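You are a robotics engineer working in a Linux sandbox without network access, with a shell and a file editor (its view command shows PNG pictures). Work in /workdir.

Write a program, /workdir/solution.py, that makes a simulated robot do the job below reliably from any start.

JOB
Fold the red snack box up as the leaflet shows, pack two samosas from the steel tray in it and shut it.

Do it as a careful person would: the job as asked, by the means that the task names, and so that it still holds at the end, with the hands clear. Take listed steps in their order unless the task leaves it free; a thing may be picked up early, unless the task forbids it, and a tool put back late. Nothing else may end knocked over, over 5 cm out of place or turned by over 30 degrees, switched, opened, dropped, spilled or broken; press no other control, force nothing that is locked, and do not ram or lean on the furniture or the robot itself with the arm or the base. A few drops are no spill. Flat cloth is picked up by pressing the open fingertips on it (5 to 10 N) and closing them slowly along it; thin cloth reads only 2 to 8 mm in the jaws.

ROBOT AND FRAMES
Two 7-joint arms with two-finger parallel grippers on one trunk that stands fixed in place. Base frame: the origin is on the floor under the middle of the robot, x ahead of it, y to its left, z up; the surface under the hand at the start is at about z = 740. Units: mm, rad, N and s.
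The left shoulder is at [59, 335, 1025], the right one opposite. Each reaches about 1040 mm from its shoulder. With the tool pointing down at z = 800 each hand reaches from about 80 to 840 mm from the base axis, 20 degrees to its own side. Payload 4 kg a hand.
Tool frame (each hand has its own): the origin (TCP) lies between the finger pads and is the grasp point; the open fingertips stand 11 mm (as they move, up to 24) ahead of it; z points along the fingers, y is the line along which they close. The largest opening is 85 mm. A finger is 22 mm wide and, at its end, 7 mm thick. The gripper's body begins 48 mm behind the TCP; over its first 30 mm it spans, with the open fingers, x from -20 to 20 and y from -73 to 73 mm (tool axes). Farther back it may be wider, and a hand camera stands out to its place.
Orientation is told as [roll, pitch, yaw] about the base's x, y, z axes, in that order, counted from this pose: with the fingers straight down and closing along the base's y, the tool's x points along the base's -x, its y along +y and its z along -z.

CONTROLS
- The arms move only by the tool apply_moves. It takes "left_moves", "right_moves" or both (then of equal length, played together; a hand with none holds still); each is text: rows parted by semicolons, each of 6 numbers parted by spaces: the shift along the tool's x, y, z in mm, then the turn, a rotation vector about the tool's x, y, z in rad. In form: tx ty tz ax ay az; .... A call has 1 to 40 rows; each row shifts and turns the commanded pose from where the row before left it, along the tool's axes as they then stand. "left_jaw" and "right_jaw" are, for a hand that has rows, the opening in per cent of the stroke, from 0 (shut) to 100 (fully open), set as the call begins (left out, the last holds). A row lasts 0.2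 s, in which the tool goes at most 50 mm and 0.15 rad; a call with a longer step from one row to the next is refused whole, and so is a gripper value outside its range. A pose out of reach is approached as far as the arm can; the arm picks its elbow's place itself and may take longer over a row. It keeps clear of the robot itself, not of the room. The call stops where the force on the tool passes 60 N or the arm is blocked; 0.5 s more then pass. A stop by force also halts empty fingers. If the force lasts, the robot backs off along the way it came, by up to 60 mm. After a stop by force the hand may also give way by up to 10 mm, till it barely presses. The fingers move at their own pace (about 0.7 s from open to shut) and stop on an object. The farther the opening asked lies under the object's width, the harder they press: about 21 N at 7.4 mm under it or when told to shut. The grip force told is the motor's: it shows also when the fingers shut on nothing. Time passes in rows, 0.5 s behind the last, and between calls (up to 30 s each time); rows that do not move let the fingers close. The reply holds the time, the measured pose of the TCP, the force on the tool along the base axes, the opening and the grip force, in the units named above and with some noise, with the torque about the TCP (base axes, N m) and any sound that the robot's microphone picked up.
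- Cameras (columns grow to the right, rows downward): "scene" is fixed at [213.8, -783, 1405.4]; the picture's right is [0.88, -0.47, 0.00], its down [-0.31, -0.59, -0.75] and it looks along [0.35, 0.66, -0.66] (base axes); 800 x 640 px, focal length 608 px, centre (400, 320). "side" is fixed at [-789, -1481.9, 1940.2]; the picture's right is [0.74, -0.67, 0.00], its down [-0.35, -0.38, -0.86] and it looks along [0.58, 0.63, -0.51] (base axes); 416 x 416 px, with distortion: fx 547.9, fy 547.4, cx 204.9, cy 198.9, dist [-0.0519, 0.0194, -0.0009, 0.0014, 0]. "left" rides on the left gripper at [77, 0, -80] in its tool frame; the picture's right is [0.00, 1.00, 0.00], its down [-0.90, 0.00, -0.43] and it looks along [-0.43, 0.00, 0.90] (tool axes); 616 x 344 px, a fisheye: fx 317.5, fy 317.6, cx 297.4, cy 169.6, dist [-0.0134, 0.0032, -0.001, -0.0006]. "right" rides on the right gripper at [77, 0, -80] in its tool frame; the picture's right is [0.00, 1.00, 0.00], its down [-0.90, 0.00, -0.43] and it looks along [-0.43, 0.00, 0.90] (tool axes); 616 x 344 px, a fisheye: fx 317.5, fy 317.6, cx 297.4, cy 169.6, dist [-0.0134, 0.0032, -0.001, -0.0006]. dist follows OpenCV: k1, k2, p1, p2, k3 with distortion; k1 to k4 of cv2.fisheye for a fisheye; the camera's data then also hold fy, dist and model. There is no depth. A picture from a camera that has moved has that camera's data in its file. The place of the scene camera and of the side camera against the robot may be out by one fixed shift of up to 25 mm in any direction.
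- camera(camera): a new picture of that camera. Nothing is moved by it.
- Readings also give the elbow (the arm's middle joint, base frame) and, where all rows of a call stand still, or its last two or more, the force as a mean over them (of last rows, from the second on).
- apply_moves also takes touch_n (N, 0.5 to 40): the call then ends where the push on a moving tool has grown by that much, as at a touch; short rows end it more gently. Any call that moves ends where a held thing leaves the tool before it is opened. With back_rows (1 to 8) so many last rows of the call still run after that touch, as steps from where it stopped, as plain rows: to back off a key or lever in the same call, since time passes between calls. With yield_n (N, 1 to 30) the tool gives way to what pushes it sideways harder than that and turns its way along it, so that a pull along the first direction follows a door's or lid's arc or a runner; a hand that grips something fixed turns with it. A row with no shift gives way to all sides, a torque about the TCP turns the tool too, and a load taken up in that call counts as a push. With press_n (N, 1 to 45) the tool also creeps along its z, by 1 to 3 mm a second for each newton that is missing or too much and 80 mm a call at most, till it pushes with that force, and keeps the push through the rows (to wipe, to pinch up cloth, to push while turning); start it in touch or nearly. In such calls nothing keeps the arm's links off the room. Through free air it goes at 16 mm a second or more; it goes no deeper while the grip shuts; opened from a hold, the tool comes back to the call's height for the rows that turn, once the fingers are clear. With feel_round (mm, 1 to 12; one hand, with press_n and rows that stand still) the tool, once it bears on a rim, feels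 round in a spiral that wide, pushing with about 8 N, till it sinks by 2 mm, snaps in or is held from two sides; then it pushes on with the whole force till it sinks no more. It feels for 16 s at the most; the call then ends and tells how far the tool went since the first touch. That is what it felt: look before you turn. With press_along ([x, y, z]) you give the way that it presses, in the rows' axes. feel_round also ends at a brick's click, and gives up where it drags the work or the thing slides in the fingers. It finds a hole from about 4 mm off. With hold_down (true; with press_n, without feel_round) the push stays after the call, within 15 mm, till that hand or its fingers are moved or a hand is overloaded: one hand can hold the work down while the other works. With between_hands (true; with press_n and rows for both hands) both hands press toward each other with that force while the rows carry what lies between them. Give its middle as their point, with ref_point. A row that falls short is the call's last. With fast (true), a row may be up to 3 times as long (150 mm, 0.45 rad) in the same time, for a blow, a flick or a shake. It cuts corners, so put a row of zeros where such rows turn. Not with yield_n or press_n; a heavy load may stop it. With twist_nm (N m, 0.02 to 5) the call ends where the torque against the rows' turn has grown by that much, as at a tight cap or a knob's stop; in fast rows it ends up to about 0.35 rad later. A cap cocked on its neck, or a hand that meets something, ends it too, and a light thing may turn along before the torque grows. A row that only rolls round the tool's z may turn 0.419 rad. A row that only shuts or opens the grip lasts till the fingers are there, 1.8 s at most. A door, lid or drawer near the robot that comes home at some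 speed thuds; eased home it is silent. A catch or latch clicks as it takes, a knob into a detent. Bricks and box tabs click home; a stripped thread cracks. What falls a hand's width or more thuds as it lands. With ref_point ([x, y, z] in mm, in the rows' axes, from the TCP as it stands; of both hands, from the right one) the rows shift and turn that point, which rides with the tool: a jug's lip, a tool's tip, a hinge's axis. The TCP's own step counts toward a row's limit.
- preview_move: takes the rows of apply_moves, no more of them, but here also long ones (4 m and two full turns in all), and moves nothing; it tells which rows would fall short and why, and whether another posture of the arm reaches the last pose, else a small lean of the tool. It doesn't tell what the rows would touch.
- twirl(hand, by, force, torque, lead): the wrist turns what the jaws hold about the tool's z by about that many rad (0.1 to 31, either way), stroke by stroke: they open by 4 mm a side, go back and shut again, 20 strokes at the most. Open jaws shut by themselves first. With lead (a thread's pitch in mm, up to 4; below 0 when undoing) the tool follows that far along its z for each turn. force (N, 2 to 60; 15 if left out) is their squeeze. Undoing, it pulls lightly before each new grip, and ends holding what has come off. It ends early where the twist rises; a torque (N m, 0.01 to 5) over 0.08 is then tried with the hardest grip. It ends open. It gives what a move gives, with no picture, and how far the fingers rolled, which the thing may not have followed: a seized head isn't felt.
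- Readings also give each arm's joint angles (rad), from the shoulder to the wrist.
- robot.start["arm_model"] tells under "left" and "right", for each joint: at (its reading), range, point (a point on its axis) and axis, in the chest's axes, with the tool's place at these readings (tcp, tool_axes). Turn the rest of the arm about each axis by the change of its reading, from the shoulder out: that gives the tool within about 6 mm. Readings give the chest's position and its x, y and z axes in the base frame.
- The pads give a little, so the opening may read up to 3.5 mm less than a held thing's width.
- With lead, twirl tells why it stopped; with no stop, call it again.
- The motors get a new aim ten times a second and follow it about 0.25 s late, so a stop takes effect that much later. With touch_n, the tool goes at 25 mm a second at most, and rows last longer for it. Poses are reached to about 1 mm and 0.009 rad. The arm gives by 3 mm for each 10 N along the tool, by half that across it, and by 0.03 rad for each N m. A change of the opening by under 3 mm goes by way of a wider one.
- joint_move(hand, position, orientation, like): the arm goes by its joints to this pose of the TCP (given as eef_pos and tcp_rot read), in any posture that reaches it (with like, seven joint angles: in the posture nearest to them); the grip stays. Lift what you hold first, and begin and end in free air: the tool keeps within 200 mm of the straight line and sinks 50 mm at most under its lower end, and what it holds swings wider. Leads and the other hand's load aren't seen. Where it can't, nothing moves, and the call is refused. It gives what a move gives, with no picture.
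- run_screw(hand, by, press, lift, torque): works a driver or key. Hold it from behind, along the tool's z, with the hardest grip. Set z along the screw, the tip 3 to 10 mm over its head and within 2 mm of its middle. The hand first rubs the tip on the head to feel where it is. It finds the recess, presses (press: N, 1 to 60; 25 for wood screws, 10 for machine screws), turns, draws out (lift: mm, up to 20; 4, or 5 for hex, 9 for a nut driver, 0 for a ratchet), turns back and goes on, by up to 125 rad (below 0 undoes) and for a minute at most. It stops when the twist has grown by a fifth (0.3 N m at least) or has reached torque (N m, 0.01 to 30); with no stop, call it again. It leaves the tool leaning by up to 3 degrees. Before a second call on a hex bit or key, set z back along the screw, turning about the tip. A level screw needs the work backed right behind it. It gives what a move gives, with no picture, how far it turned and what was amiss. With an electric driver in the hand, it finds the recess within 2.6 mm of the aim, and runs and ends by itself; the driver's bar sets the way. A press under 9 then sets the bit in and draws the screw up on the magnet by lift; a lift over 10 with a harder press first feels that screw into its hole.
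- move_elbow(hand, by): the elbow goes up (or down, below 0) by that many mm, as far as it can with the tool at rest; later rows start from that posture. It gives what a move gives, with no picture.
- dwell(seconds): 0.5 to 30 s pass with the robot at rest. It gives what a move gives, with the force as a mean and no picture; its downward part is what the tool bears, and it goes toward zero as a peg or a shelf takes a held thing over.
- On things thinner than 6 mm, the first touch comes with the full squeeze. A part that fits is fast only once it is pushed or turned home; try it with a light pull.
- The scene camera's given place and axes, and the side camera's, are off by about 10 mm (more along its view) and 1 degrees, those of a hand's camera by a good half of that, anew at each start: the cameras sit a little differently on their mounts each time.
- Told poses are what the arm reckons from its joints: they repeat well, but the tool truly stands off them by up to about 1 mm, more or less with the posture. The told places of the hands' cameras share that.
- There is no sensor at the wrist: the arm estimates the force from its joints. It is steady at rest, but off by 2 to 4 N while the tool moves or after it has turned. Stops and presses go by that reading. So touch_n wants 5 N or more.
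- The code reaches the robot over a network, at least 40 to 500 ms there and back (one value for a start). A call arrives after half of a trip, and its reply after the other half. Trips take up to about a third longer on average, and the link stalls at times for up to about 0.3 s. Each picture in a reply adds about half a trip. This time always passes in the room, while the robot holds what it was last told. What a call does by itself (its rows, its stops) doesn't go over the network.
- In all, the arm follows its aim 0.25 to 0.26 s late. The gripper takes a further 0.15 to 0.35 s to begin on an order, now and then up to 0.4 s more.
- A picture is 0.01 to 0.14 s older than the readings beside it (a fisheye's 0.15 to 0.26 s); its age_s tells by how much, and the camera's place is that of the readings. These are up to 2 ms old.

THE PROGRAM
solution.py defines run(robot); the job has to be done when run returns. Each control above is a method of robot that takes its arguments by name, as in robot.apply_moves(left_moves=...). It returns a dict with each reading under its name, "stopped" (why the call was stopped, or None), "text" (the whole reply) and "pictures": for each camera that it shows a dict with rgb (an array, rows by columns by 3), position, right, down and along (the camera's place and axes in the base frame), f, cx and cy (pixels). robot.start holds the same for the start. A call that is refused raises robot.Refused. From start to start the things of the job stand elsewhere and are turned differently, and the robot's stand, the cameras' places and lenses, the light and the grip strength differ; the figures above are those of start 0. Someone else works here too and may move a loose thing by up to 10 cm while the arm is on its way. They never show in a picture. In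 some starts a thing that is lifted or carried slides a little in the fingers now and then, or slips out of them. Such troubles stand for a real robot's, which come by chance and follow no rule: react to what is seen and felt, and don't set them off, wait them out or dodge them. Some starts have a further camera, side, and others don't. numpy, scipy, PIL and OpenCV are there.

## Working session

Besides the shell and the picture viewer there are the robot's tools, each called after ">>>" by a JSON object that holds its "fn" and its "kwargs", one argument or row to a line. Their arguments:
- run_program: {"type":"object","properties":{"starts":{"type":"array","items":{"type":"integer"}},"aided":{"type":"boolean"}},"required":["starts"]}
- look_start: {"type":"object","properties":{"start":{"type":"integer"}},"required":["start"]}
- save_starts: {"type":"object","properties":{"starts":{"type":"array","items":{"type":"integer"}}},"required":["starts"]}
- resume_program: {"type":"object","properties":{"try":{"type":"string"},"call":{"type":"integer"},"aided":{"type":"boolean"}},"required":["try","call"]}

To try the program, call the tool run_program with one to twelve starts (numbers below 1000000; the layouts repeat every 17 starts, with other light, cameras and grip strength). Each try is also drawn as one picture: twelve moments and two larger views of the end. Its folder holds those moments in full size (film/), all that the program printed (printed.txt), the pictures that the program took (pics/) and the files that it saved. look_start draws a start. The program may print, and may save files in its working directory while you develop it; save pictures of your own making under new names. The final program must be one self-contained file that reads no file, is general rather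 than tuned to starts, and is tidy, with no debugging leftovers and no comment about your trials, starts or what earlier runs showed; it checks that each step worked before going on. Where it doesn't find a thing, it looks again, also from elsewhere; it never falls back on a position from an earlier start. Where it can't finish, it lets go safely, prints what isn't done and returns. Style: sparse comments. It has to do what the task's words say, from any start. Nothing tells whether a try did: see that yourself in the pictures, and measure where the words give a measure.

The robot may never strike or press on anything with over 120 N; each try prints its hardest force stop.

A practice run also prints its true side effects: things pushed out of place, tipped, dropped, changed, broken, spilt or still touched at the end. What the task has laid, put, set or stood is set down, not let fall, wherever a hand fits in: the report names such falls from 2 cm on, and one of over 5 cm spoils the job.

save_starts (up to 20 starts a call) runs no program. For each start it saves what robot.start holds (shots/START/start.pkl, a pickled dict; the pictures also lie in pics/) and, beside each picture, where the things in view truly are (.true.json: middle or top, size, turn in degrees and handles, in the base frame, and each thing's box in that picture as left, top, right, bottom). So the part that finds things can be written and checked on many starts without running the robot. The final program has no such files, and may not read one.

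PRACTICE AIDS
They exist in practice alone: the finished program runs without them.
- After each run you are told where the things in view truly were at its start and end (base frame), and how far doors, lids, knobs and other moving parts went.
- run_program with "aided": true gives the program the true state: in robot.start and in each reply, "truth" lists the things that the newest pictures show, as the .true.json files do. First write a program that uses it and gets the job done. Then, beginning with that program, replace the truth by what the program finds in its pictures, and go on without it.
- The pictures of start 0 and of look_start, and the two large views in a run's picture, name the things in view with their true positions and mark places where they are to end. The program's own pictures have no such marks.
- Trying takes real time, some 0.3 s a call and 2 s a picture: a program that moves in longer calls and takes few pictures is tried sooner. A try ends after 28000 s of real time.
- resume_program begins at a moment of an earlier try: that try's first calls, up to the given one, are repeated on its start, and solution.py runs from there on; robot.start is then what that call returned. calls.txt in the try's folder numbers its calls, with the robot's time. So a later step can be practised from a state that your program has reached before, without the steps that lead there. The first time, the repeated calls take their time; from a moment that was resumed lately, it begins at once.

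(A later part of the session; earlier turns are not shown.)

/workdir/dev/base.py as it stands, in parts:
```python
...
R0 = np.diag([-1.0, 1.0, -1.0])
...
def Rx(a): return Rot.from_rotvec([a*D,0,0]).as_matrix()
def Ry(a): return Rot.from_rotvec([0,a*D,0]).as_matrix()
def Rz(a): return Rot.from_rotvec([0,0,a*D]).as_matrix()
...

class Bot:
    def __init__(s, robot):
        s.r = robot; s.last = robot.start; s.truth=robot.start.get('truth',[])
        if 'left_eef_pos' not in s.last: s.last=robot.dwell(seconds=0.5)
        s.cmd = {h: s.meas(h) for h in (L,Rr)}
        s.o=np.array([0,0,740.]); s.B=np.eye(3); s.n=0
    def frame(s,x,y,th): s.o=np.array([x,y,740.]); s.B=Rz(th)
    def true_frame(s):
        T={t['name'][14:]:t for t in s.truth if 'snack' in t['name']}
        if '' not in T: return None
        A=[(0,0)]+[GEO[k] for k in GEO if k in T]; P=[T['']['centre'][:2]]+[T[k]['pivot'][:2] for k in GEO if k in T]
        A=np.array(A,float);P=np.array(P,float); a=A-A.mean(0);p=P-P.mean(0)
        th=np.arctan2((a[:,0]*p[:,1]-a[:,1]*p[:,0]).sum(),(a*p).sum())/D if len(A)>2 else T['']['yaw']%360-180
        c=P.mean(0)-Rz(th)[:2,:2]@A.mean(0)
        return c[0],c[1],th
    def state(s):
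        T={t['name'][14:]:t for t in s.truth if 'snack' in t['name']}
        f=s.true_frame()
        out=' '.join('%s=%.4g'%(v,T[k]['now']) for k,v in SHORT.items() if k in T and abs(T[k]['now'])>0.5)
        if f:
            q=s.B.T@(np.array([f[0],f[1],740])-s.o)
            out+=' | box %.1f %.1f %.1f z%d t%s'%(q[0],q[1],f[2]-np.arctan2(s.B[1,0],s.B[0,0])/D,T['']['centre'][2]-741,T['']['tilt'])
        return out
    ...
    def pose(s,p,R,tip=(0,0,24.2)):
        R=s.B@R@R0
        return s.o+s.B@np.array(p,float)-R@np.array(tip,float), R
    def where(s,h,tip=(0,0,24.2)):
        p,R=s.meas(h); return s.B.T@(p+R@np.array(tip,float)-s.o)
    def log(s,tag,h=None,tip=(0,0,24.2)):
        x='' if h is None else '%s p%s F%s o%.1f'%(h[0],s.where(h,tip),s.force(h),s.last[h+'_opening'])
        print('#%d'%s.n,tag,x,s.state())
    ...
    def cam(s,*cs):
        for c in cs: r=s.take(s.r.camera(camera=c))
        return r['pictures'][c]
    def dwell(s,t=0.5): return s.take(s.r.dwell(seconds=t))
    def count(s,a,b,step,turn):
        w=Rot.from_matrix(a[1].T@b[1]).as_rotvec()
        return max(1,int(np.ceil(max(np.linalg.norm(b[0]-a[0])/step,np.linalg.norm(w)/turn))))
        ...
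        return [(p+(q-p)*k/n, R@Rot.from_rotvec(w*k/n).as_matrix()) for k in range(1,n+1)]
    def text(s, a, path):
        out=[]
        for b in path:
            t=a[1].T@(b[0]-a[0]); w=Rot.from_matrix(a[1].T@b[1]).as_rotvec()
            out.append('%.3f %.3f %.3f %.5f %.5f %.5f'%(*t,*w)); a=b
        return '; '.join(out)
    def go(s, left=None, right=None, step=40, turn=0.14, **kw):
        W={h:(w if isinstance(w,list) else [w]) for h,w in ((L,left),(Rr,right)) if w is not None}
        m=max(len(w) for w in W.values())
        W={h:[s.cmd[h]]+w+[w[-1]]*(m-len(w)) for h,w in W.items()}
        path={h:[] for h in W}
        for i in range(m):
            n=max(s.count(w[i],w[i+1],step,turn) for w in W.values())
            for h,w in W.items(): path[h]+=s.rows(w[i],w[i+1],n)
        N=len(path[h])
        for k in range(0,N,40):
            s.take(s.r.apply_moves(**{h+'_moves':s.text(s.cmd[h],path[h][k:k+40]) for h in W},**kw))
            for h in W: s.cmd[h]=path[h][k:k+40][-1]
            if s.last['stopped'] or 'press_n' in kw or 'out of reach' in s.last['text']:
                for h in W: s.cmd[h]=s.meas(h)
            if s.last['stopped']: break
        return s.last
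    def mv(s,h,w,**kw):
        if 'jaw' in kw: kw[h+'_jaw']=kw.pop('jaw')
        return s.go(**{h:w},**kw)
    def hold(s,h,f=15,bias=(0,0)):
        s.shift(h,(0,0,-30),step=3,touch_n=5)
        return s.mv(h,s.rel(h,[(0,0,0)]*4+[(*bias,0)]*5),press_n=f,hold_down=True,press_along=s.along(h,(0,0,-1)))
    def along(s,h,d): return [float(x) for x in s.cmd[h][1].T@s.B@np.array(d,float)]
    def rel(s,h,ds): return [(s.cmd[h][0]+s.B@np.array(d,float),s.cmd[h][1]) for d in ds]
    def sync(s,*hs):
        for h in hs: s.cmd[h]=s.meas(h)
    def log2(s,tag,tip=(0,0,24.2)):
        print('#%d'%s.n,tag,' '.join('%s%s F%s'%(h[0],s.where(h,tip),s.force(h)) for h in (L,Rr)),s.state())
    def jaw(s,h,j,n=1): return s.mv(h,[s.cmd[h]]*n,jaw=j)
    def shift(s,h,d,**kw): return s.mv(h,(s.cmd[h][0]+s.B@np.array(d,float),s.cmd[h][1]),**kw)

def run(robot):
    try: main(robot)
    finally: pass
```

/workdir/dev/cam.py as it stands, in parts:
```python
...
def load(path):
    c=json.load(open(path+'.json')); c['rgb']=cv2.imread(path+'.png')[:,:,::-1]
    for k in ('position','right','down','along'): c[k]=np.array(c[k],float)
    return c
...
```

```bash
cd /workdir; ls runs/016_start14 runs/016_start14/film; cat dev/sheet.py; python3 -c "
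import json
for t in json.load(open('shots/14/pics/000_scene.true.json'))['things']: print(t)" | cut -c1-420 | head -5
```

```text
runs/016_start14:
calls.txt
film
film.png
pics
printed.txt
solution.py

runs/016_start14/film:
00_0s.png
01_0s.png
02_13s.png
03_20s.png
04_31s.png
05_37s.png
06_48s.png
07_55s.png
08_67s.png
09_72s.png
10_83s.png
11_84s.png
import sys,glob,cv2,numpy as np,os
# usage: sheet.py run pattern cols scale [first last] [crop x0 y0 x1 y1]
run=sorted(glob.glob('/workdir/runs/%s*'%sys.argv[1]))[-1]
fs=sorted(glob.glob(run+'/'+sys.argv[2])); cols=int(sys.argv[3]); sc=float(sys.argv[4])
if len(sys.argv)>5: fs=eval('[fs[i] for i in %s]'%sys.argv[5]) if ':' not in sys.argv[5] else eval('fs%s'%sys.argv[5])
ims=[]
for f in fs:
    im=cv2.imread(f)
    if len(sys.argv)>6:
        x0,y0,x1,y1=map(int,sys.argv[6:10]); im=im[y0:y1,x0:x1]
    im=cv2.resize(im,None,fx=sc,fy=sc,interpolation=cv2.INTER_AREA if sc<1 else cv2.INTER_CUBIC)
    cv2.putText(im,os.path.basename(f)[:-4],(4,16),0,0.5,(0,0,255),1); ims.append(im)
H=max(i.shape[0] for i in ims); W=max(i.shape[1] for i in ims)
ims=[cv2.copyMakeBorder(i,0,H-i.shape[0],0,W-i.shape[1],0) for i in ims]
while len(ims)%cols: ims.append(ims[0]*0)
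cv2.imwrite('/workdir/pics/s.png',np.vstack([np.hstack(ims[i:i+cols]) for i in range(0,len(ims),cols)]))
print(run,len(fs))
{'name': 'red snack box', 'centre': [411.0, -46.0, 741.0], 'size': [193.0, 183.0, 3.0], 'yaw': -178.0, 'tilt': 0, 'foot_top_z': [740.0, 743.0], 'box': [307, 306, 464, 404]}
{'name': 'samosa', 'centre': [455.0, 287.0, 753.0], 'size': [64.0, 56.0, 19.0], 'yaw': -8.0, 'tilt': 0, 'foot_top_z': [744.0, 763.0], 'box': [363, 217, 399, 240]}
{'name': 'red snack box inside', 'top': [411.0, -48.0, 743.0], 'size': [166.0, 146.0], 'yaw': -178.0}
{'name': 'samosa', 'centre': [484.0, 365.0, 753.0], 'size': [64.0, 56.0, 19.0], 'yaw': 152.0, 'tilt': 0, 'foot_top_z': [744.0, 763.0], 'box': [380, 196, 411, 218]}
{'name': 'steel tray', 'centre': [471.0, 327.0, 745.0], 'size': [120.0, 210.0, 10.0], 'yaw': -20.0, 'tilt': 0, 'foot_top_z': [740.0, 750.0], 'box': [343, 193, 427, 254]}
```

```bash
cd /workdir; python3 dev/sheet.py 016 'film/*.png' 3 0.7 '[2,3,4]'; python3 -c "
import json
for t in json.load(open('shots/14/pics/000_scene.true.json'))['things']: print(t)" | cut -c1-420 | sed -n '6,12p'
```

```text
/workdir/runs/016_start14 3
{'name': 'red snack box left back ear', 'centre': [536.0, -157.0, 741.0], 'handles': [[527.0, -179.0, 741.0]], 'moves': 'turns', 'axis': [-1.0, -0.03, 0.0], 'pivot': [536.0, -130.0, 741.0], 'now': 0.0, 'shut_open': [90.0, 0.0], 'box': [465, 380, 505, 415]}
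{'name': 'red baby t-shirt', 'centre': [723.0, 417.0, 760.0], 'corners': [[635.0, 370.0, 742.0], [747.0, 307.0, 762.0], [763.0, 526.0, 751.0], [706.0, 538.0, 761.0]], 'top_z': 795.0, 'own_corners': [[679.0, 438.0, 741.0], [711.0, 435.0, 742.0], [661.0, 448.0, 743.0], [754.0, 363.0, 741.0]], 'lies_open': 0.28, 'neck': [730.0, 486.0, 742.0], 'box': [464, 160, 549, 216]}
{'name': 'red snack box left side', 'centre': [533.0, -42.0, 741.0], 'moves': 'turns', 'axis': [0.03, -1.0, 0.0], 'pivot': [508.0, -43.0, 741.0], 'now': 0.0, 'shut_open': [90.0, 0.0], 'box': [433, 304, 498, 385]}
{'name': 'leaflet', 'centre': [742.0, -67.0, 873.0], 'size': [420.0, 193.0, 265.0], 'yaw': -87.0, 'tilt': 0, 'foot_top_z': [740.0, 1005.0], 'box': [499, 111, 800, 459]}
{'name': 'red snack box back wall', 'centre': [415.0, -162.0, 741.0], 'moves': 'turns', 'axis': [-1.0, -0.03, 0.0], 'pivot': [414.0, -137.0, 741.0], 'now': -0.0, 'shut_open': [90.0, 0.0], 'box': [318, 385, 473, 432]}
{'name': 'red snack box left lid wing', 'centre': [530.0, -273.0, 741.0], 'handles': [[544.0, -283.0, 741.0]], 'moves': 'turns', 'axis': [0.03, -1.0, 0.0], 'pivot': [511.0, -270.0, 741.0], 'now': 0.0, 'shut_open': [90.0, 0.0], 'box': [471, 415, 542, 522]}
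{'name': 'red snack box lid', 'centre': [419.0, -273.0, 741.0], 'moves': 'turns', 'axis': [-1.0, -0.03, 0.0], 'pivot': [416.0, -186.0, 741.0], 'now': 0.0, 'shut_open': [90.0, 0.0], 'box': [324, 412, 514, 555]}
```

View /workdir/pics/s.png

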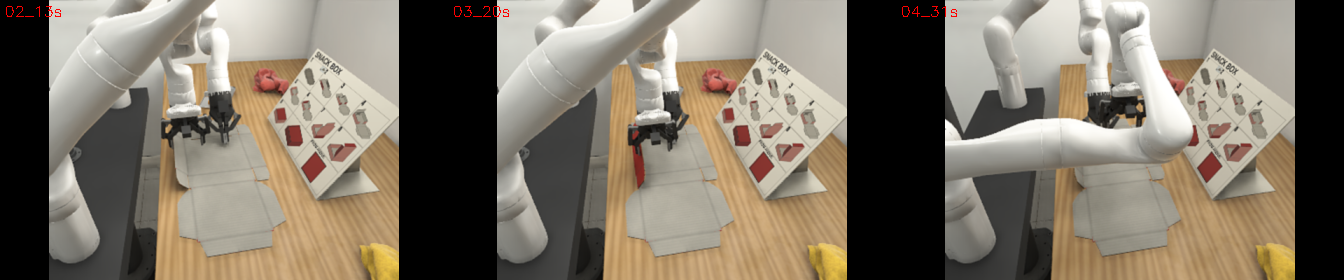

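```bash
cd /workdir; python3 - <<'E'
s=open('dev/base.py').read()
s=s.replace('''class Bot:''','''CUT={L:-30,Rr:20}
def ori(psi,lu=0,lv=0): return Rx(-lv)@Ry(lu)@Rz(psi)
def split(h,R):
    Q=R@R0; up=Q[:,2]; ax=np.cross([0,0,1],up); n=np.linalg.norm(ax)
    sw=ax/n*np.arctan2(n,up[2]) if n>1e-9 else np.zeros(3)
    T=Rot.from_rotvec(sw).as_matrix().T@Q
    return sw,(np.arctan2(T[1,0],T[0,0])/D-CUT[h])%360+CUT[h]
def join(sw,psi): return Rot.from_rotvec(sw).as_matrix()@Rz(psi)@R0
class Short(Exception): pass
class Bot:''')
a=s.index('    def count('); b=s.index('    def text(')
s=s[:a]+'''    def count(s,h,a,b,step,turn):
        w=np.linalg.norm(Rot.from_matrix(a[1].T@b[1]).as_rotvec())
        if w>0.7:
            (s0,p0),(s1,p1)=split(h,a[1]),split(h,b[1]); w=np.linalg.norm(s1-s0)+abs(p1-p0)*D
        return max(1,int(np.ceil(max(np.linalg.norm(b[0]-a[0])/step,w/turn))))
    def rows(s, h, a, b, n):
        (p,R),(q,S)=a,b
        w=Rot.from_matrix(R.T@S).as_rotvec()
        if np.linalg.norm(w)>0.7:
            (s0,p0),(s1,p1)=split(h,R),split(h,S)
            return [(p+(q-p)*k/n, join(s0+(s1-s0)*k/n,p0+(p1-p0)*k/n)) for k in range(1,n+1)]
        return [(p+(q-p)*k/n, R@Rot.from_rotvec(w*k/n).as_matrix()) for k in range(1,n+1)]
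    def unwind(s):
        W={}
        for h,sg in ((L,-1),(Rr,1)):
            j=s.last[h+'_joint angles'][6]; p,R=s.cmd[h]
            if abs(j)>2: W[h]=[(p,Rz(-sg*np.sign(j)*a)@R) for a in (35,70)]
        if W: s.go(**W)
'''+s[b:]
s=s.replace("n=max(s.count(w[i],w[i+1],step,turn) for w in W.values())","n=max(s.count(h,w[i],w[i+1],step,turn) for h,w in W.items())")
s=s.replace("s.rows(w[i],w[i+1],n)","s.rows(h,w[i],w[i+1],n)")
s=s.replace("            if s.last['stopped']: break\n","            if 'out of reach' in s.last['text'] or (s.last['stopped'] and not ({'touch_n','press_n','twist_nm'}&set(kw))): s.log2('ABORT'); raise Short()\n            if s.last['stopped']: break\n")
s=s.replace("    try: main(robot)\n    finally: pass","    try: main(robot)\n    except Short: robot.camera(camera='scene')")
s=s.replace("    def jaw(s,","    def joints(s): print('  J',*[np.array(s.last[h+'_joint angles'])/D for h in (L,Rr)])\n    def jaw(s,")
open('dev/base.py','w').write(s)
E
cat > dev/steps.py <<'E'

SIDE=96.5; WALL=49.
def pad(s): return (0,42.5*s,11)
def arc(a,r=WALL): return np.array([r*(1-np.cos(a*D)),r*np.sin(a*D)])
def fold_side(b,s,over=124):
    RL=ori(180,0,30)
    R=ori(90,3*s); tip=pad(-s)
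    b.go(left=b.pose((-30*s,45,100),RL),right=b.pose((150*s,5,100),R,tip),left_jaw=0,right_jaw=100); b.sync(L,Rr)
    b.go(left=b.pose((-30*s,45,15),RL),right=b.pose((150*s,5,8),R,tip))
    b.hold(L,38,(12*s if s<0 else 4,5)); b.log('hold',L)
    b.sync(Rr)
    b.go(right=[b.pose((150*s,5,-1.5),R,tip),b.pose((132.5*s,5,-1.5),R,tip)],step=5); b.log('press',Rr,tip)
    b.go(right=[b.pose(((132.5-arc(a)[0])*s,5,arc(a)[1]),R,tip) for a in range(4,41,4)]); b.log('lift',Rr,tip)
    b.go(right=[b.pose((150*s,5,25),R,tip),b.pose((152*s,-30,3),R,tip)],step=10); b.log('off',Rr,tip)
    path=[b.pose(((145.5-5-arc(a)[0])*s,-30,max(3,arc(a)[1]-11)),R,tip) for a in range(15,76,6)]
    b.go(right=path); b.log('75',Rr,tip)
    def at(a,r=39): return b.pose(((SIDE+r*np.cos(a*D)+(1.5-2)*np.sin(a*D))*s,-30,1.5+r*np.sin(a*D)-(1.5-2)*np.cos(a*D)),R,tip)
    b.go(right=[at(a) for a in (82,90,98,106,113,120,over+2.5)]); b.log('over',Rr,tip)
    b.dwell(2); b.log('over',Rr,tip)
    b.go(right=[at(a) for a in (115,100,85,70,55)]); b.log('off',Rr,tip)
    b.shift(Rr,(0,0,70)); b.log('up'); b.shift(L,(0,0,100)); b.sync(L,Rr); b.log('up')

def fold_ear(b,h,s,e,R,over=125):
    Rt=R@R0
    def at(g,z=22,r=40,gap=0):
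        d=np.array([-s*np.sin(g*D),e*np.cos(g*D),0]); n=np.array([s*np.cos(g*D),e*np.sin(g*D),0])
        rho=11*abs(n@Rt[:,0])+7*abs(n@Rt[:,1])
        return b.pose(np.array([SIDE*s,88.3*e,z])+r*d+(1.5+rho+gap)*n,R)
    b.mv(h,[at(0,100,gap=10)],jaw=0); b.sync(h)
    b.mv(h,[at(0,gap=10)]+[at(g) for g in np.linspace(0,over,11)],step=15); b.log('ear',h)
    b.dwell(2)
    b.mv(h,[at(g) for g in (110,95,80)]+[at(80,100)],step=20); b.log('  off')
E
cat > dev/m.py <<'E'
def main(robot):
    b=Bot(robot); b.frame(411.4,-45.6,1.8)
    b.cam('scene'); b.unwind()
    fold_side(b,-1); b.frame(*b.true_frame()); b.joints()
    fold_side(b,1); b.frame(*b.true_frame()); b.joints()
    RL=ori(180,0,30)
    b.go(left=b.pose((0,30,100),RL),right=b.pose((110,-130,100),ori(180))); b.sync(L)
    b.go(left=b.pose((0,30,12),RL)); b.hold(L,25)
    fold_ear(b,Rr,1,-1,ori(180)); fold_ear(b,Rr,-1,-1,ori(180))
    b.shift(L,(0,0,100)); b.sync(L); b.frame(*b.true_frame())
    RR=ori(180,0,-30)
    b.go(left=b.pose((0,140,100),ori(180)),right=b.pose((0,-30,100),RR)); b.sync(Rr)
    b.go(right=b.pose((0,-30,12),RR)); b.hold(Rr,30)
    fold_ear(b,L,1,1,ori(180)); fold_ear(b,L,-1,1,ori(180))
    b.cam('scene','left'); b.log('end'); b.joints()
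E
cat > mk.sh <<'E'
#!/bin/sh
cd /workdir; cat dev/base.py dev/steps.py dev/m.py > solution.py; python3 -m py_compile solution.py
E
chmod +x mk.sh; ./mk.sh
```

```text
(no output)
```

>>> {"fn": "run_program", "kwargs": {
  "starts": [14],
  "aided": true
}}

```text
start 14: the program ran to its end; ended at 117 s after 55 calls; force stops 0; side effects: snack box is still touched; picture: runs/017_start14/film.png
truly, at the start (base frame, mm): red snack box middle [411.0, -46.0, 741.0], turned -178.0 degrees; samosa middle [455.0, 287.0, 753.0], turned -8.0 degrees; red snack box inside top [411.0, -48.0, 743.0], turned -178.0 degrees; samosa middle [484.0, 365.0, 753.0], turned 152.0 degrees; steel tray middle [471.0, 327.0, 745.0], turned -20.0 degrees; red snack box left back ear middle [536.0, -157.0, 741.0], turned to 0.0 degrees (shut 90.0, open 0.0); red baby t-shirt middle [723.0, 417.0, 760.0], its own corners (two of the hem, then the upper outer ends) [[679.0, 438.0, 741.0], [711.0, 435.0, 742.0], [661.0, 448.0, 743.0], [754.0, 363.0, 741.0]], the middle of its top edge [730.0, 486.0, 742.0], 28% lying open; red snack box left side middle [533.0, -42.0, 741.0], turned to 0.0 degrees (shut 90.0, open 0.0); leaflet middle [742.0, -67.0, 873.0], turned -87.0 degrees; red snack box back wall middle [415.0, -162.0, 741.0], turned to -0.0 degrees (shut 90.0, open 0.0); red snack box left lid wing middle [530.0, -273.0, 741.0], turned to 0.0 degrees (shut 90.0, open 0.0); red snack box lid middle [419.0, -273.0, 741.0], turned to 0.0 degrees (shut 90.0, open 0.0); red snack box left front ear middle [528.0, 76.0, 741.0], turned to -0.0 degrees (shut 90.0, open 0.0); red snack box right back ear middle [294.0, -165.0, 741.0], turned to 0.0 degrees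 (shut 90.0, open 0.0); red snack box front wall middle [408.0, 70.0, 741.0], turned to -0.0 degrees (shut 90.0, open 0.0); red snack box inner wall middle [406.0, 126.0, 741.0], turned to 0.0 degrees (shut 90.0, open 0.0)
truly, at the end (base frame, mm): red snack box middle [407.0, -42.0, 741.0], turned -177.0 degrees; samosa middle [455.0, 287.0, 753.0], turned -8.0 degrees; red snack box inside top [407.0, -44.0, 743.0], turned -177.0 degrees; samosa middle [484.0, 365.0, 753.0], turned 152.0 degrees; red snack box back wall middle [412.0, -158.0, 741.0], turned to 0.2 degrees (shut 90.0, open 0.0); red snack box right front ear middle [290.0, 70.0, 761.0], turned to -1.5 degrees (shut 90.0, open 0.0); red snack box right side middle [296.0, -48.0, 761.0], turned to 53.8 degrees (shut 90.0, open 0.0); red snack box left side middle [518.0, -37.0, 761.0], turned to 53.2 degrees (shut 90.0, open 0.0); red snack box right back ear middle [301.0, -163.0, 761.0], turned to -1.4 degrees (shut 90.0, open 0.0); red snack box left back ear middle [524.0, -153.0, 761.0], turned to -1.4 degrees (shut 90.0, open 0.0); red snack box front wall middle [401.0, 74.0, 742.0], turned to 0.0 degrees (shut 90.0, open 0.0); red snack box wall top middle [400.0, 102.0, 742.0], turned to -0.0 degrees (shut 90.0, open 0.0); red snack box inner wall middle [399.0, 129.0, 742.0], turned to -0.0 degrees (shut 90.0, open 0.0); red snack box lid middle [417.0, -269.0, 742.0], turned to -0.2 degrees (shut 90.0, open 0.0); red snack box left front ear middle [513.0, 80.0, 761.0], turned to -1.4 degrees (shut 90.0, open 0.0); red snack box right lid wing middle [306.0, -278.0, 742.0], turned to 0.0 degrees (shut 90.0, open 0.0)
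truly, parts that move: red snack box left back ear turns from 90 (shut) to 0 (open) degrees: 0 at the start, -1.5 to 0.1 on the way, -1.4 at the end; red snack box left side turns from 90 (shut) to 0 (open) degrees: 0 at the start, 0 to 122.4 on the way, 53.2 at the end; red snack box back wall turns from 90 (shut) to 0 (open) degrees: -0 at the start, -0 to 0.2 on the way, 0.2 at the end; red snack box left lid wing turns from 90 (shut) to 0 (open) degrees: 0 at the start, 0 to 0 on the way, 0 at the end; red snack box lid turns from 90 (shut) to 0 (open) degrees: 0 at the start, -0.2 to 0 on the way, -0.2 at the end; red snack box left front ear turns from 90 (shut) to 0 (open) degrees: -0 at the start, -1.4 to -0 on the way, -1.4 at the end; red snack box right back ear turns from 90 (shut) to 0 (open) degrees: 0 at the start, -1.4 to 0 on the way, -1.4 at the end; red snack box front wall turns from 90 (shut) to 0 (open) degrees: -0 at the start, -0 to -0 on the way, 0 at the end
 1.  -1.3] o85.0 Sn=17.3 | box 1.0 -0.6 0.5 z0 t0
#10 75 r p[-106.5  -30.2   37. ] F[-3.   1.6  0.3] o85.0 Sn=77.8 | box 0.8 -0.6 0.5 z0 t0
#11 over r p[-73.8 -30.5  33.1] F[-1.2 -2.1  3.5] o85.0 Sn=124.3 | box 0.6 -0.6 0.6 z0 t0
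#12 over r p[-73.6 -30.6  33. ] F[-1.3 -2.3  3.5] o85.0 Sn=124.7 | box 0.6 -0.4 0.6 z0 t0
#13 off r p[-118.4  -30.6   33.6] F[ 4.2  0.5 -0.6] o85.0 Sn=68.4 | box 0.6 -0.4 0.6 z0 t0
#14 up  Sn=68.4 | box 0.6 -0.4 0.6 z0 t0
#15 up  Sn=68.2 | box -5.5 2.6 1.1 z0 t0
  J [  2.3  37.5 -30.7 113.8 -24.8  20.   -4.5] [  59.5   23.7   20.8  118.9  -10.9   36.9 -120. ]
#19 hold l p[-30.7  45.1   2.9] F[-6.8 -0.5 38.7] o0.0 Sn=68.2 | box 0.2 -0.0 0.1 z0 t0
#20 press r p[144.5   4.5   2.9] F[20.9  1.8 -1.3] o85.8 Sf=3.7 Sn=68.2 | box 0.0 0.0 0.0 z0 t0
#21 lift r p[128.4   4.1  35.9] F[13.2 -2.   1. ] o85.8 Sf=47.5 Sn=68.2 | box -0.2 -0.2 -0.2 z0 t0
#22 off r p[151.6 -30.2   3.2] F[ 3.  -0.1  0.5] o85.0 Sf=19.5 Sn=68.2 | box -0.2 -0.2 -0.2 z0 t0
#23 75 r p[104.9 -30.2  35.2] F[ 8.7 -0.  -1.5] o85.0 Sf=80 Sn=68.2 | box -0.2 -0.2 -0.2 z0 t0
#24 over r p[ 75.6 -29.9  34.2] F[10.  -2.6  1.4] o85.0 Sf=121.8 Sn=68.2 | box -0.0 -0.2 -0.3 z0 t0
#25 over r p[ 75.3 -29.9  34. ] F[ 9.2 -2.6  1.4] o85.0 Sf=122.4 Sn=68.2 | box -0.0 -0.2 -0.3 z0 t0
#26 off r p[118.  -30.2  32.8] F[1.5 0.2 0.6] o85.0 Sf=67.6 Sn=68.2 | box -0.0 -0.2 -0.3 z0 t0
#27 up  Sf=67.6 Sn=68.2 | box 0.2 -0.2 -0.3 z0 t0
#28 up  Sf=67.6 Sn=68.2 | box 0.4 0.8 -0.3 z0 t0
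  J [  1.9  34.1 -35.  122.6 -27.9  13.3  -5.9] [  42.    39.2   19.    88.9  -15.6   57.4 -105. ]
#34 ear r p[ 56.3 -75.8  21.4] F[ 4.6 -0.7  2.1] o0.0 Sf=53.2 Sn=68.2 Ebf=-1.5 | box -0.0 -0.2 0.0 z0 t0
#36   off  Sf=53.2 Sn=68.2 Ebf=-1.5 | box 0.2 -0.2 0.1 z0 t0
#38 ear r p[-55.9 -76.   22.1] F[ 4.4 -3.6 -0.1] o0.0 Sf=53.2 Sn=53.8 Ebf=-1.5 Ebn=-1.4 | box 0.2 -0.2 0.1 z0 t0
#40   off  Sf=53.2 Sn=53.8 Ebf=-1.4 Ebn=-1.4 | box 0.4 -0.2 0.1 z0 t0
#47 ear l p[56.5 76.1 21.1] F[-1.2  0.5  0.8] o0.0 Sf=53.2 Sn=53.8 Eff=-1.4 Ebf=-1.4 Ebn=-1.4 | box 0.0 0.0 0.0 z0 t0
#49   off  Sf=53.2 Sn=53.8 Eff=-1.4 Ebf=-1.4 Ebn=-1.4 | box 0.2 0.2 0.0 z0 t0
#51 ear l p[-56.3  76.1  23.1] F[-1.3  0.8  1.3] o0.0 Sf=53.2 Sn=53.8 Eff=-1.4 Efn=-1.5 Ebf=-1.4 Ebn=-1.4 | box 0.2 0.2 0.0 z0 t0
#53   off  Sf=53.2 Sn=53.8 Eff=-1.4 Efn=-1.5 Ebf=-1.4 Ebn=-1.4 | box 0.2 0.2 0.0 z0 t0
#55 end  Sf=53.2 Sn=53.8 Eff=-1.4 Efn=-1.5 Ebf=-1.4 Ebn=-1.4 | box 0.2 0.2 0.0 z0 t0
  J [ 43.6  25.2   0.2 112.1  -0.1  43.  -45.9] [-10.5  49.5 -34.4 121.4 -28.9  10.4  19. ]
```

```bash
cd /workdir; cat > dev/m.py <<'E'
def main(robot):
    b=Bot(robot); b.frame(412.4,-46.2,2.3); s=-1
    R=ori(90,3*s); tip=pad(-s)
    def at(a,r=39): return b.pose(((SIDE+r*np.cos(a*D)+(1.5-2)*np.sin(a*D))*s,-30,1.5+r*np.sin(a*D)-(1.5-2)*np.cos(a*D)),R,tip)
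    path=[b.pose(((145.5-5-arc(a)[0])*s,-30,max(3,arc(a)[1]-11)),R,tip) for a in range(15,76,6)]
    b.go(right=path); b.log('75',Rr,tip)
    out=b.pose((-150,-30,25),R,tip)
    for over,t in ((90,0),(90,5),(90,30),(105,0),(105,5),(105,30),(120,0),(120,2),(120,5),(120,30),(120,30),(132,30)):
        b.go(right=[at(a) for a in list(range(75,over,8))+[over+2]]); a=b.state()
        if t: b.dwell(t)
        b.go(right=[at(a) for a in range(over,80,-10)]+[out],step=15); c=b.state()
        b.dwell(10); print(over,t,'|',a[:9],c[:9],b.state()[:9])
E
./mk.sh
```

```text
(no output)
```

>>> {"fn": "resume_program", "kwargs": {
  "try": "017_start14",
  "call": 9,
  "aided": true
}}

```text
start 14: the program ran to its end; ended at 369 s after 46 calls; force stops 0; side effects: snack box is still touched; picture: runs/018_start14/film.png
truly, at the start (base frame, mm): red snack box middle [411.0, -46.0, 741.0], turned -178.0 degrees; samosa middle [455.0, 287.0, 753.0], turned -8.0 degrees; red snack box inside top [411.0, -48.0, 743.0], turned -178.0 degrees; samosa middle [484.0, 365.0, 753.0], turned 152.0 degrees; steel tray middle [471.0, 327.0, 745.0], turned -20.0 degrees; red snack box left back ear middle [536.0, -157.0, 741.0], turned to 0.0 degrees (shut 90.0, open 0.0); red baby t-shirt middle [723.0, 417.0, 760.0], its own corners (two of the hem, then the upper outer ends) [[679.0, 438.0, 741.0], [711.0, 435.0, 742.0], [661.0, 448.0, 743.0], [754.0, 363.0, 741.0]], the middle of its top edge [730.0, 486.0, 742.0], 28% lying open; red snack box left side middle [533.0, -42.0, 741.0], turned to 0.0 degrees (shut 90.0, open 0.0); leaflet middle [742.0, -67.0, 873.0], turned -87.0 degrees; red snack box back wall middle [415.0, -162.0, 741.0], turned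 to -0.0 degrees (shut 90.0, open 0.0); red snack box left lid wing middle [530.0, -273.0, 741.0], turned to 0.0 degrees (shut 90.0, open 0.0); red snack box lid middle [419.0, -273.0, 741.0], turned to 0.0 degrees (shut 90.0, open 0.0); red snack box left front ear middle [528.0, 76.0, 741.0], turned to -0.0 degrees (shut 90.0, open 0.0); red snack box right back ear middle [294.0, -165.0, 741.0], turned to 0.0 degrees (shut 90.0, open 0.0); red snack box front wall middle [408.0, 70.0, 741.0], turned to -0.0 degrees (shut 90.0, open 0.0); red snack box inner wall middle [406.0, 126.0, 741.0], turned to 0.0 degrees (shut 90.0, open 0.0)
truly, at the end (base frame, mm): red snack box middle [410.0, -46.0, 741.0], turned -177.0 degrees; samosa middle [455.0, 287.0, 753.0], turned -8.0 degrees; red snack box inside top [410.0, -47.0, 743.0], turned -177.0 degrees; samosa middle [484.0, 365.0, 753.0], turned 152.0 degrees; red snack box right side middle [309.0, -51.0, 766.0], turned to 80.5 degrees (shut 90.0, open 0.0); red snack box front wall middle [404.0, 70.0, 742.0], turned to 0.1 degrees (shut 90.0, open 0.0); red snack box right back ear middle [315.0, -166.0, 766.0], turned to -1.3 degrees (shut 90.0, open 0.0); red snack box wall top middle [403.0, 98.0, 742.0], turned to -0.0 degrees (shut 90.0, open 0.0); red snack box left side middle [531.0, -40.0, 742.0], turned to 0.2 degrees (shut 90.0, open 0.0); red snack box left front ear middle [525.0, 78.0, 742.0], turned to 0.0 degrees (shut 90.0, open 0.0); red snack box inner wall middle [401.0, 126.0, 742.0], turned to -0.0 degrees (shut 90.0, open 0.0); red snack box back wall middle [416.0, -162.0, 741.0], turned to 0.0 degrees (shut 90.0, open 0.0); red snack box right front ear middle [303.0, 67.0, 766.0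], turned to -1.3 degrees (shut 90.0, open 0.0); red snack box left back ear middle [536.0, -155.0, 742.0], turned to 0.1 degrees (shut 90.0, open 0.0); red snack box right lid wing middle [310.0, -282.0, 742.0], turned to -0.0 degrees (shut 90.0, open 0.0); red snack box lid middle [421.0, -273.0, 742.0], turned to -0.0 degrees (shut 90.0, open 0.0)
truly, parts that move: red snack box left back ear turns from 90 (shut) to 0 (open) degrees: 0 at the start, 0 to 0.1 on the way, 0.1 at the end; red snack box left side turns from 90 (shut) to 0 (open) degrees: 0 at the start, 0 to 0.2 on the way, 0.2 at the end; red snack box back wall turns from 90 (shut) to 0 (open) degrees: -0 at the start, -0 to -0 on the way, 0 at the end; red snack box left lid wing turns from 90 (shut) to 0 (open) degrees: 0 at the start, 0 to 0 on the way, 0 at the end; red snack box lid turns from 90 (shut) to 0 (open) degrees: 0 at the start, 0 to 0 on the way, -0 at the end; red snack box left front ear turns from 90 (shut) to 0 (open) degrees: -0 at the start, -0 to -0 on the way, 0 at the end; red snack box right back ear turns from 90 (shut) to 0 (open) degrees: 0 at the start, -2 to 0 on the way, -1.3 at the end; red snack box front wall turns from 90 (shut) to 0 (open) degrees: -0 at the start, -0 to 0.1 on the way, 0.1 at the end
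#1 75 r p[-106.5  -29.9   36.4] F[-2.6  0.5  0.5] o85.0 Sn=79.1 | box 0.0 0.0 -0.0 z0 t0
90 0 | Sn=91 | b Sn=44.3 | Sn=44.3 |
90 5 | Sn=92.9 | Sn=52.9 | Sn=52.9 |
90 30 | Sn=93.6 | Sn=54.5 | Sn=54.5 |
105 0 | Sn=108.6  Sn=57.6 | Sn=57.6 |
105 5 | Sn=109.3  Sn=63.5 | Sn=63.5 |
105 30 | Sn=109.3  Sn=64.3 | Sn=64.3 |
120 0 | Sn=123.9  Sn=67.4 | Sn=67.3 |
120 2 | Sn=123.8  Sn=71.5 | Sn=71.5 |
120 5 | Sn=124.3  Sn=73.4 | Sn=73.4 |
120 30 | Sn=124.9  Sn=74 | b Sn=74 | b
120 30 | Sn=124.4  Sn=74 | b Sn=74 | b
132 30 | Sn=134.9  Sn=80.5 E Sn=80.5 E
```

```bash
cd /workdir
python3 - <<'E'
s=open('/workdir/dev/steps.py').read()
a=s.index("    b.go(right=[at(a) for a in (82,90"); b=s.index("def fold_ear")
s=s[:a]+'''    b.go(right=[at(a) for a in list(range(82,over,8))+[over+3]]); b.log('over',Rr,tip)
    b.dwell(6); b.log('over',Rr,tip)
    b.go(right=[at(a) for a in list(range(over-10,60,-12))]); b.log('off',Rr,tip)
    b.shift(Rr,(0,0,70)); b.mv(L,b.pose(b.where(L)+(0,0,-3),RL)); b.sync(L); b.shift(L,(0,0,100)); b.sync(L,Rr); b.log('up')

'''+s[b:]
s=s.replace("def fold_side(b,s,over=124)","def fold_side(b,s,over=148)").replace("R,over=125)","R,over=148)")
s=s.replace("""    b.dwell(2)
    b.mv(h,[at(g) for g in (110,95,80)]+[at(80,100)],step=20)""","""    b.dwell(6); b.log('ear',h)
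    b.mv(h,[at(g) for g in (135,120,105,90,75)]+[at(75,100)],step=20)""").replace("np.linspace(0,over,11)","np.linspace(0,over,14)")
s=s.replace("b.mv(L,b.pose(b.where(L)+(0,0,-3),RL)); b.sync(L); b.shift(L,(0,0,100))","b.release(L)")
open('/workdir/dev/steps.py','w').write(s)
s=open('/workdir/dev/base.py').read()
s=s.replace("    def along(s,","""    def release(s,h,up=100):
        p=s.where(h); s.mv(h,[s.cmd[h]]); s.log('rel',h); s.sync(h); s.shift(h,(0,0,25),step=6); s.log('rel',h); s.sync(h); s.shift(h,(0,0,up-25))
    def along(s,""")
open('/workdir/dev/base.py','w').write(s)
E
cat > dev/m.py <<'E'
def main(robot):
    b=Bot(robot); b.frame(411.4,-45.6,1.8)
    b.cam('scene'); b.unwind()
    fold_side(b,-1); b.frame(*b.true_frame())
    fold_side(b,1); b.frame(*b.true_frame())
    RL=ori(180,0,30)
    b.go(left=b.pose((0,30,100),RL),right=b.pose((110,-130,100),ori(180))); b.sync(L)
    b.go(left=b.pose((0,30,12),RL)); b.hold(L,25)
    fold_ear(b,Rr,1,-1,ori(180)); fold_ear(b,Rr,-1,-1,ori(180))
    b.release(L); b.frame(*b.true_frame())
    RR=ori(180,0,-30)
    b.go(left=b.pose((0,140,100),ori(180)),right=b.pose((0,-30,100),RR)); b.sync(Rr)
    b.go(right=b.pose((0,-30,12),RR)); b.hold(Rr,30)
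    fold_ear(b,L,1,1,ori(180)); fold_ear(b,L,-1,1,ori(180))
    b.cam('scene','left'); b.log('end'); b.joints()
E
./mk.sh
```

```text
(no output)
```

>>> {"fn": "run_program", "kwargs": {
  "starts": [14],
  "aided": true
}}

```text
start 14: the program ran to its end; ended at 152 s after 61 calls; force stops 0; side effects: snack box is still touched; picture: runs/019_start14/film.png
truly, at the start (base frame, mm): red snack box middle [411.0, -46.0, 741.0], turned -178.0 degrees; samosa middle [455.0, 287.0, 753.0], turned -8.0 degrees; red snack box inside top [411.0, -48.0, 743.0], turned -178.0 degrees; samosa middle [484.0, 365.0, 753.0], turned 152.0 degrees; steel tray middle [471.0, 327.0, 745.0], turned -20.0 degrees; red snack box left back ear middle [536.0, -157.0, 741.0], turned to 0.0 degrees (shut 90.0, open 0.0); red baby t-shirt middle [723.0, 417.0, 760.0], its own corners (two of the hem, then the upper outer ends) [[679.0, 438.0, 741.0], [711.0, 435.0, 742.0], [661.0, 448.0, 743.0], [754.0, 363.0, 741.0]], the middle of its top edge [730.0, 486.0, 742.0], 28% lying open; red snack box left side middle [533.0, -42.0, 741.0], turned to 0.0 degrees (shut 90.0, open 0.0); leaflet middle [742.0, -67.0, 873.0], turned -87.0 degrees; red snack box back wall middle [415.0, -162.0, 741.0], turned to -0.0 degrees (shut 90.0, open 0.0); red snack box left lid wing middle [530.0, -273.0, 741.0], turned to 0.0 degrees (shut 90.0, open 0.0); red snack box lid middle [419.0, -273.0, 741.0], turned to 0.0 degrees (shut 90.0, open 0.0); red snack box left front ear middle [528.0, 76.0, 741.0], turned to -0.0 degrees (shut 90.0, open 0.0); red snack box right back ear middle [294.0, -165.0, 741.0], turned to 0.0 degrees (shut 90.0, open 0.0); red snack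 box front wall middle [408.0, 70.0, 741.0], turned to -0.0 degrees (shut 90.0, open 0.0); red snack box inner wall middle [406.0, 126.0, 741.0], turned to 0.0 degrees (shut 90.0, open 0.0)
truly, at the end (base frame, mm): red snack box middle [414.0, -37.0, 741.0], turned -173.0 degrees; samosa middle [455.0, 287.0, 753.0], turned -8.0 degrees; red snack box inside top [414.0, -39.0, 743.0], turned -173.0 degrees; samosa middle [484.0, 365.0, 753.0], turned 152.0 degrees; red snack box back wall middle [428.0, -153.0, 741.0], turned to 0.2 degrees (shut 90.0, open 0.0); red snack box left back ear middle [499.0, -119.0, 771.0], turned to 82.9 degrees (shut 90.0, open 0.0); red snack box right back ear middle [344.0, -133.0, 775.0], turned to 93.7 degrees (shut 90.0, open 0.0); red snack box left side middle [515.0, -25.0, 766.0], turned to 78.6 degrees (shut 90.0, open 0.0); red snack box right front ear middle [291.0, 66.0, 763.0], turned to -6.6 degrees (shut 90.0, open 0.0); red snack box right side middle [308.0, -50.0, 764.0], turned to 66.6 degrees (shut 90.0, open 0.0); red snack box front wall middle [400.0, 78.0, 742.0], turned to 0.3 degrees (shut 90.0, open 0.0); red snack box wall top middle [397.0, 106.0, 742.0], turned to -0.0 degrees (shut 90.0, open 0.0); red snack box inner wall middle [393.0, 133.0, 742.0], turned to -0.0 degrees (shut 90.0, open 0.0); red snack box left front ear middle [475.0, 62.0, 771.0], turned to 84.0 degrees (shut 90.0, open 0.0); red snack box lid middle [441.0, -263.0, 742.0], turned to -0.2 degrees (shut 90.0, open 0.0); red snack box right lid wing middle [331.0, -279.0, 742.0], turned to 0.0 degrees (shut 90.0, open 0.0)
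truly, parts that move: red snack box left back ear turns from 90 (shut) to 0 (open) degrees: 0 at the start, -13.2 to 142.9 on the way, 82.9 at the end; red snack box left side turns from 90 (shut) to 0 (open) degrees: 0 at the start, 0 to 140.9 on the way, 78.6 at the end; red snack box back wall turns from 90 (shut) to 0 (open) degrees: -0 at the start, -0 to 0.2 on the way, 0.2 at the end; red snack box left lid wing turns from 90 (shut) to 0 (open) degrees: 0 at the start, 0 to 0.1 on the way, 0.1 at the end; red snack box lid turns from 90 (shut) to 0 (open) degrees: 0 at the start, -0.2 to 0 on the way, -0.2 at the end; red snack box left front ear turns from 90 (shut) to 0 (open) degrees: -0 at the start, -13.2 to 143.8 on the way, 84 at the end; red snack box right back ear turns from 90 (shut) to 0 (open) degrees: 0 at the start, -22.2 to 160 on the way, 93.7 at the end; red snack box front wall turns from 90 (shut) to 0 (open) degrees: -0 at the start, -0 to 0.3 on the way, 0.3 at the end
] o85.8 Sf=138.4 Sn=84 Eff=-6.2 Efn=-8.4 Ebf=-6.2 Ebn=-8.3 | box -0.4 0.0 -0.1 z0 t0
#27 over r p[ 65.8 -29.9  25.9] F[ 6.3 -0.4  9.5] o85.0 Sf=140.9 Sn=84 Eff=-13.2 Efn=-8.4 Ebf=-13.2 Ebn=-8.3 | box 0.0 0.0 -0.3 z0 t0
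#28 off r p[111.4 -29.8  37. ] F[2.2 0.5 0.4] o85.0 Sf=82.4 Sn=83.9 Eff=-0.9 Efn=-8.4 Ebf=-0.9 Ebn=-8.3 | box 0.2 -0.0 -0.1 z0 t0
#30 rel l p[-28.8  45.1   2.9] F[-7.8 -1.  37.9] o0.0 Sf=82.3 Sn=83.9 Eff=-0.9 Efn=-8.4 Ebf=-0.9 Ebn=-8.3 | box 0.2 0.2 -0.3 z0 t0
#31 rel l p[-25.4  49.8  10.2] F[-1.5  0.6 -0.6] o0.0 Sf=82.3 Sn=83.9 Eff=-0.9 Efn=-8.4 Ebf=-0.9 Ebn=-8.3 | box 1.5 2.1 -0.3 z0 t0
#32 up  Sf=82.3 Sn=83.9 Eff=-0.9 Efn=-8.4 Ebf=-0.9 Ebn=-8.3 | box 1.5 2.1 -0.3 z0 t0
#38 ear r p[ 63.5 -62.8  21.6] F[ 2.4 -0.8  0.7] o0.0 Sf=79.4 Sn=83.9 Eff=-0.9 Efn=-8.4 Ebf=142.9 Ebn=-8.3 | box 0.2 -0.0 -0.0 z0 t0
#39 ear r p[ 63.9 -63.7  21.5] F[ 2.7 -2.2  1.1] o0.0 Sf=78.2 Sn=83.9 Eff=-0.9 Efn=-8.4 Ebf=141.8 Ebn=-8.3 | box 0.2 -0.0 -0.0 z0 t0
#40   off  Sf=78 Sn=83.9 Eff=-0.9 Efn=-8.4 Ebf=83.1 Ebn=-8.3 | box 0.4 -0.0 -0.2 z0 t0
#42 ear r p[-62.  -62.2  21.3] F[ 6.4 -4.  -1.2] o0.0 Sf=78 Sn=77.5 Eff=-0.9 Efn=-6.2 Ebf=82.9 Ebn=160 | box 9.6 4.0 4.3 z0 t0
#43 ear r p[-62.1 -62.3  21.5] F[ 7.1 -3.5 -1.4] o0.0 Sf=78 Sn=76.8 Eff=-0.9 Efn=-6.2 Ebf=82.9 Ebn=159.5 | box 9.6 3.8 4.1 z0 t0
#44   off  Sf=78 Sn=76.8 Eff=-0.9 Efn=-6.2 Ebf=82.9 Ebn=93.8 | box 9.4 3.8 4.1 z0 t0
#45 rel l p[ 5.4 29.5  3.2] F[ 1.   5.3 25.4] o0.0 Sf=78 Sn=76.8 Eff=-0.9 Efn=-6.2 Ebf=82.9 Ebn=93.8 | box 9.4 3.8 4.1 z0 t0
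#46 rel l p[ 0.2 29.6 16.4] F[-0.8  0.1 -0.6] o0.0 Sf=78 Sn=76.8 Eff=-0.9 Efn=-6.2 Ebf=82.9 Ebn=93.8 | box 7.3 3.1 4.4 z0 t0
#53 ear l p[63.7 61.5 23. ] F[-0.5  1.5  2.4] o0.0 Sf=80.4 Sn=76.8 Eff=143.8 Efn=-6.2 Ebf=82.9 Ebn=93.8 | box 0.6 0.3 0.0 z0 t0
#54 ear l p[63.8 61.8 23. ] F[-0.7  2.   2. ] o0.0 Sf=79.8 Sn=76.8 Eff=143.4 Efn=-6.2 Ebf=82.9 Ebn=93.8 | box 0.7 0.5 -0.0 z0 t0
#55   off  Sf=78.7 Sn=76.8 Eff=84 Efn=-6.2 Ebf=82.9 Ebn=93.8 | box 0.7 0.5 -0.0 z0 t0
#57 ear l p[-62.6  60.6  22.7] F[0.3 0.4 1.1] o0.0 Sf=78.7 Sn=66.6 Eff=84 Efn=-6.6 Ebf=82.9 Ebn=93.7 | box 0.9 0.5 -0.0 z0 t0
#58 ear l p[-63.   60.8  22.8] F[-0.4  0.1  1.1] o0.0 Sf=78.7 Sn=66.6 Eff=84 Efn=-6.6 Ebf=82.9 Ebn=93.7 | box 0.9 0.5 -0.0 z0 t0
#59   off  Sf=78.6 Sn=66.6 Eff=84 Efn=-6.6 Ebf=82.9 Ebn=93.7 | box 0.9 0.5 -0.0 z0 t0
#61 end  Sf=78.6 Sn=66.6 Eff=84 Efn=-6.6 Ebf=82.9 Ebn=93.7 | box 0.9 0.5 -0.0 z0 t0
  J [ 44.2  24.6   1.2 113.2  -0.8  42.1 -49.3] [ -8.5  49.7 -32.1 117.2 -26.1  16.   19.4]
```

```bash
cd /workdir; head -22 runs/019_start14/printed.txt | cut -c1-170
```

```text
#6 hold l p[29.2 44.9  3.1] F[ 7.9 -2.  38.4] o0.0  | box -0.2 -0.2 0.0 z0 t0
#7 press r p[-145.     5.     0.1] F[-15.    0.2   6.3] o85.8  | box -0.2 -0.2 0.0 z0 t0
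#8 lift r p[-130.7    4.2   33.2] F[-10.7  -1.1   2.8] o85.8 Sn=43.2 | box 1.0 -0.4 0.5 z0 t0
#9 off r p[-151.8  -29.7    2.9] F[ 3.2  1.4 -0.1] o85.0 Sn=17 | box 0.8 -0.4 0.5 z0 t0
#10 75 r p[-106.7  -29.9   37. ] F[-3.3  0.2 -0.1] o85.0 Sn=77.6 | box 0.6 -0.4 0.6 z0 t0
#11 over r p[-65.3 -29.9  25.9] F[-5.5 -2.9 13.3] o85.8 Sn=140.8 Efn=-11 Ebn=-11 | box 0.6 -0.4 0.6 z0 t0
#12 over r p[-64.  -29.9  24. ] F[-4.2 -2.7 11.2] o85.8 Sn=144.2 Efn=-22.3 Ebn=-22.2 | box 0.6 -0.2 0.6 z0 t0
#13 off r p[-111.6  -30.5   37.4] F[ 4.1 -0.2 -0.7] o85.0 Sn=84.2 Efn=-8.4 Ebn=-8.4 | box 0.4 -0.2 0.6 z0 t0
#15 rel l p[29.4 44.9  3.1] F[ 7.  -2.  38.7] o0.0 Sn=84.2 Efn=-8.4 Ebn=-8.4 | box 0.2 -0.2 0.5 z0 t0
#16 rel l p[17.7 49.1  7.7] F[0.2 0.4 0.1] o0.0 Sn=84 Efn=-8.4 Ebn=-8.4 | box -6.7 2.4 0.9 z0 t0
#17 up  Sn=84 Efn=-8.4 Ebn=-8.4 | box -6.7 2.4 0.9 z0 t0
#21 hold l p[-29.1  44.9   2.9] F[-7.8 -1.7 37.5] o0.0 Sn=84 Efn=-8.4 Ebn=-8.4 | box 0.0 0.0 0.0 z0 t0
#22 press r p[144.1   4.8   2.9] F[20.8  1.9 -0.7] o85.8 Sf=3.8 Sn=84 Efn=-8.4 Ebn=-8.4 | box 0.0 0.0 0.0 z0 t0
#23 lift r p[128.2   4.2  35.7] F[15.6 -1.1  2.5] o85.8 Sf=47.7 Sn=84 Efn=-8.4 Ebn=-8.3 | box -0.4 0.0 -0.1 z0 t0
#24 off r p[151.7 -29.8   2.6] F[4.7 1.8 2.3] o85.0 Sf=19.7 Sn=84 Efn=-8.4 Ebn=-8.3 | box -0.4 0.0 -0.1 z0 t0
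#25 75 r p[105.  -30.7  35.4] F[ 7.9 -1.8 -4.9] o85.0 Sf=79.5 Sn=84 Efn=-8.4 Ebn=-8.3 | box -0.4 0.0 -0.1 z0 t0
#26 over r p[ 67.  -29.9  26.9] F[ 7.4 -0.9 10.5] o85.8 Sf=138.4 Sn=84 Eff=-6.2 Efn=-8.4 Ebf=-6.2 Ebn=-8.3 | box -0.4 0.0 -0.1 z0 t0
#27 over r p[ 65.8 -29.9  25.9] F[ 6.3 -0.4  9.5] o85.0 Sf=140.9 Sn=84 Eff=-13.2 Efn=-8.4 Ebf=-13.2 Ebn=-8.3 | box 0.0 0.0 -0.3 z0 t0
#28 off r p[111.4 -29.8  37. ] F[2.2 0.5 0.4] o85.0 Sf=82.4 Sn=83.9 Eff=-0.9 Efn=-8.4 Ebf=-0.9 Ebn=-8.3 | box 0.2 -0.0 -0.1 z0 t0
#30 rel l p[-28.8  45.1   2.9] F[-7.8 -1.  37.9] o0.0 Sf=82.3 Sn=83.9 Eff=-0.9 Efn=-8.4 Ebf=-0.9 Ebn=-8.3 | box 0.2 0.2 -0.3 z0 t0
#31 rel l p[-25.4  49.8  10.2] F[-1.5  0.6 -0.6] o0.0 Sf=82.3 Sn=83.9 Eff=-0.9 Efn=-8.4 Ebf=-0.9 Ebn=-8.3 | box 1.5 2.1 -0.3 z0 t0
#32 up  Sf=82.3 Sn=83.9 Eff=-0.9 Efn=-8.4 Ebf=-0.9 Ebn=-8.3 | box 1.5 2.1 -0.3 z0 t0
```

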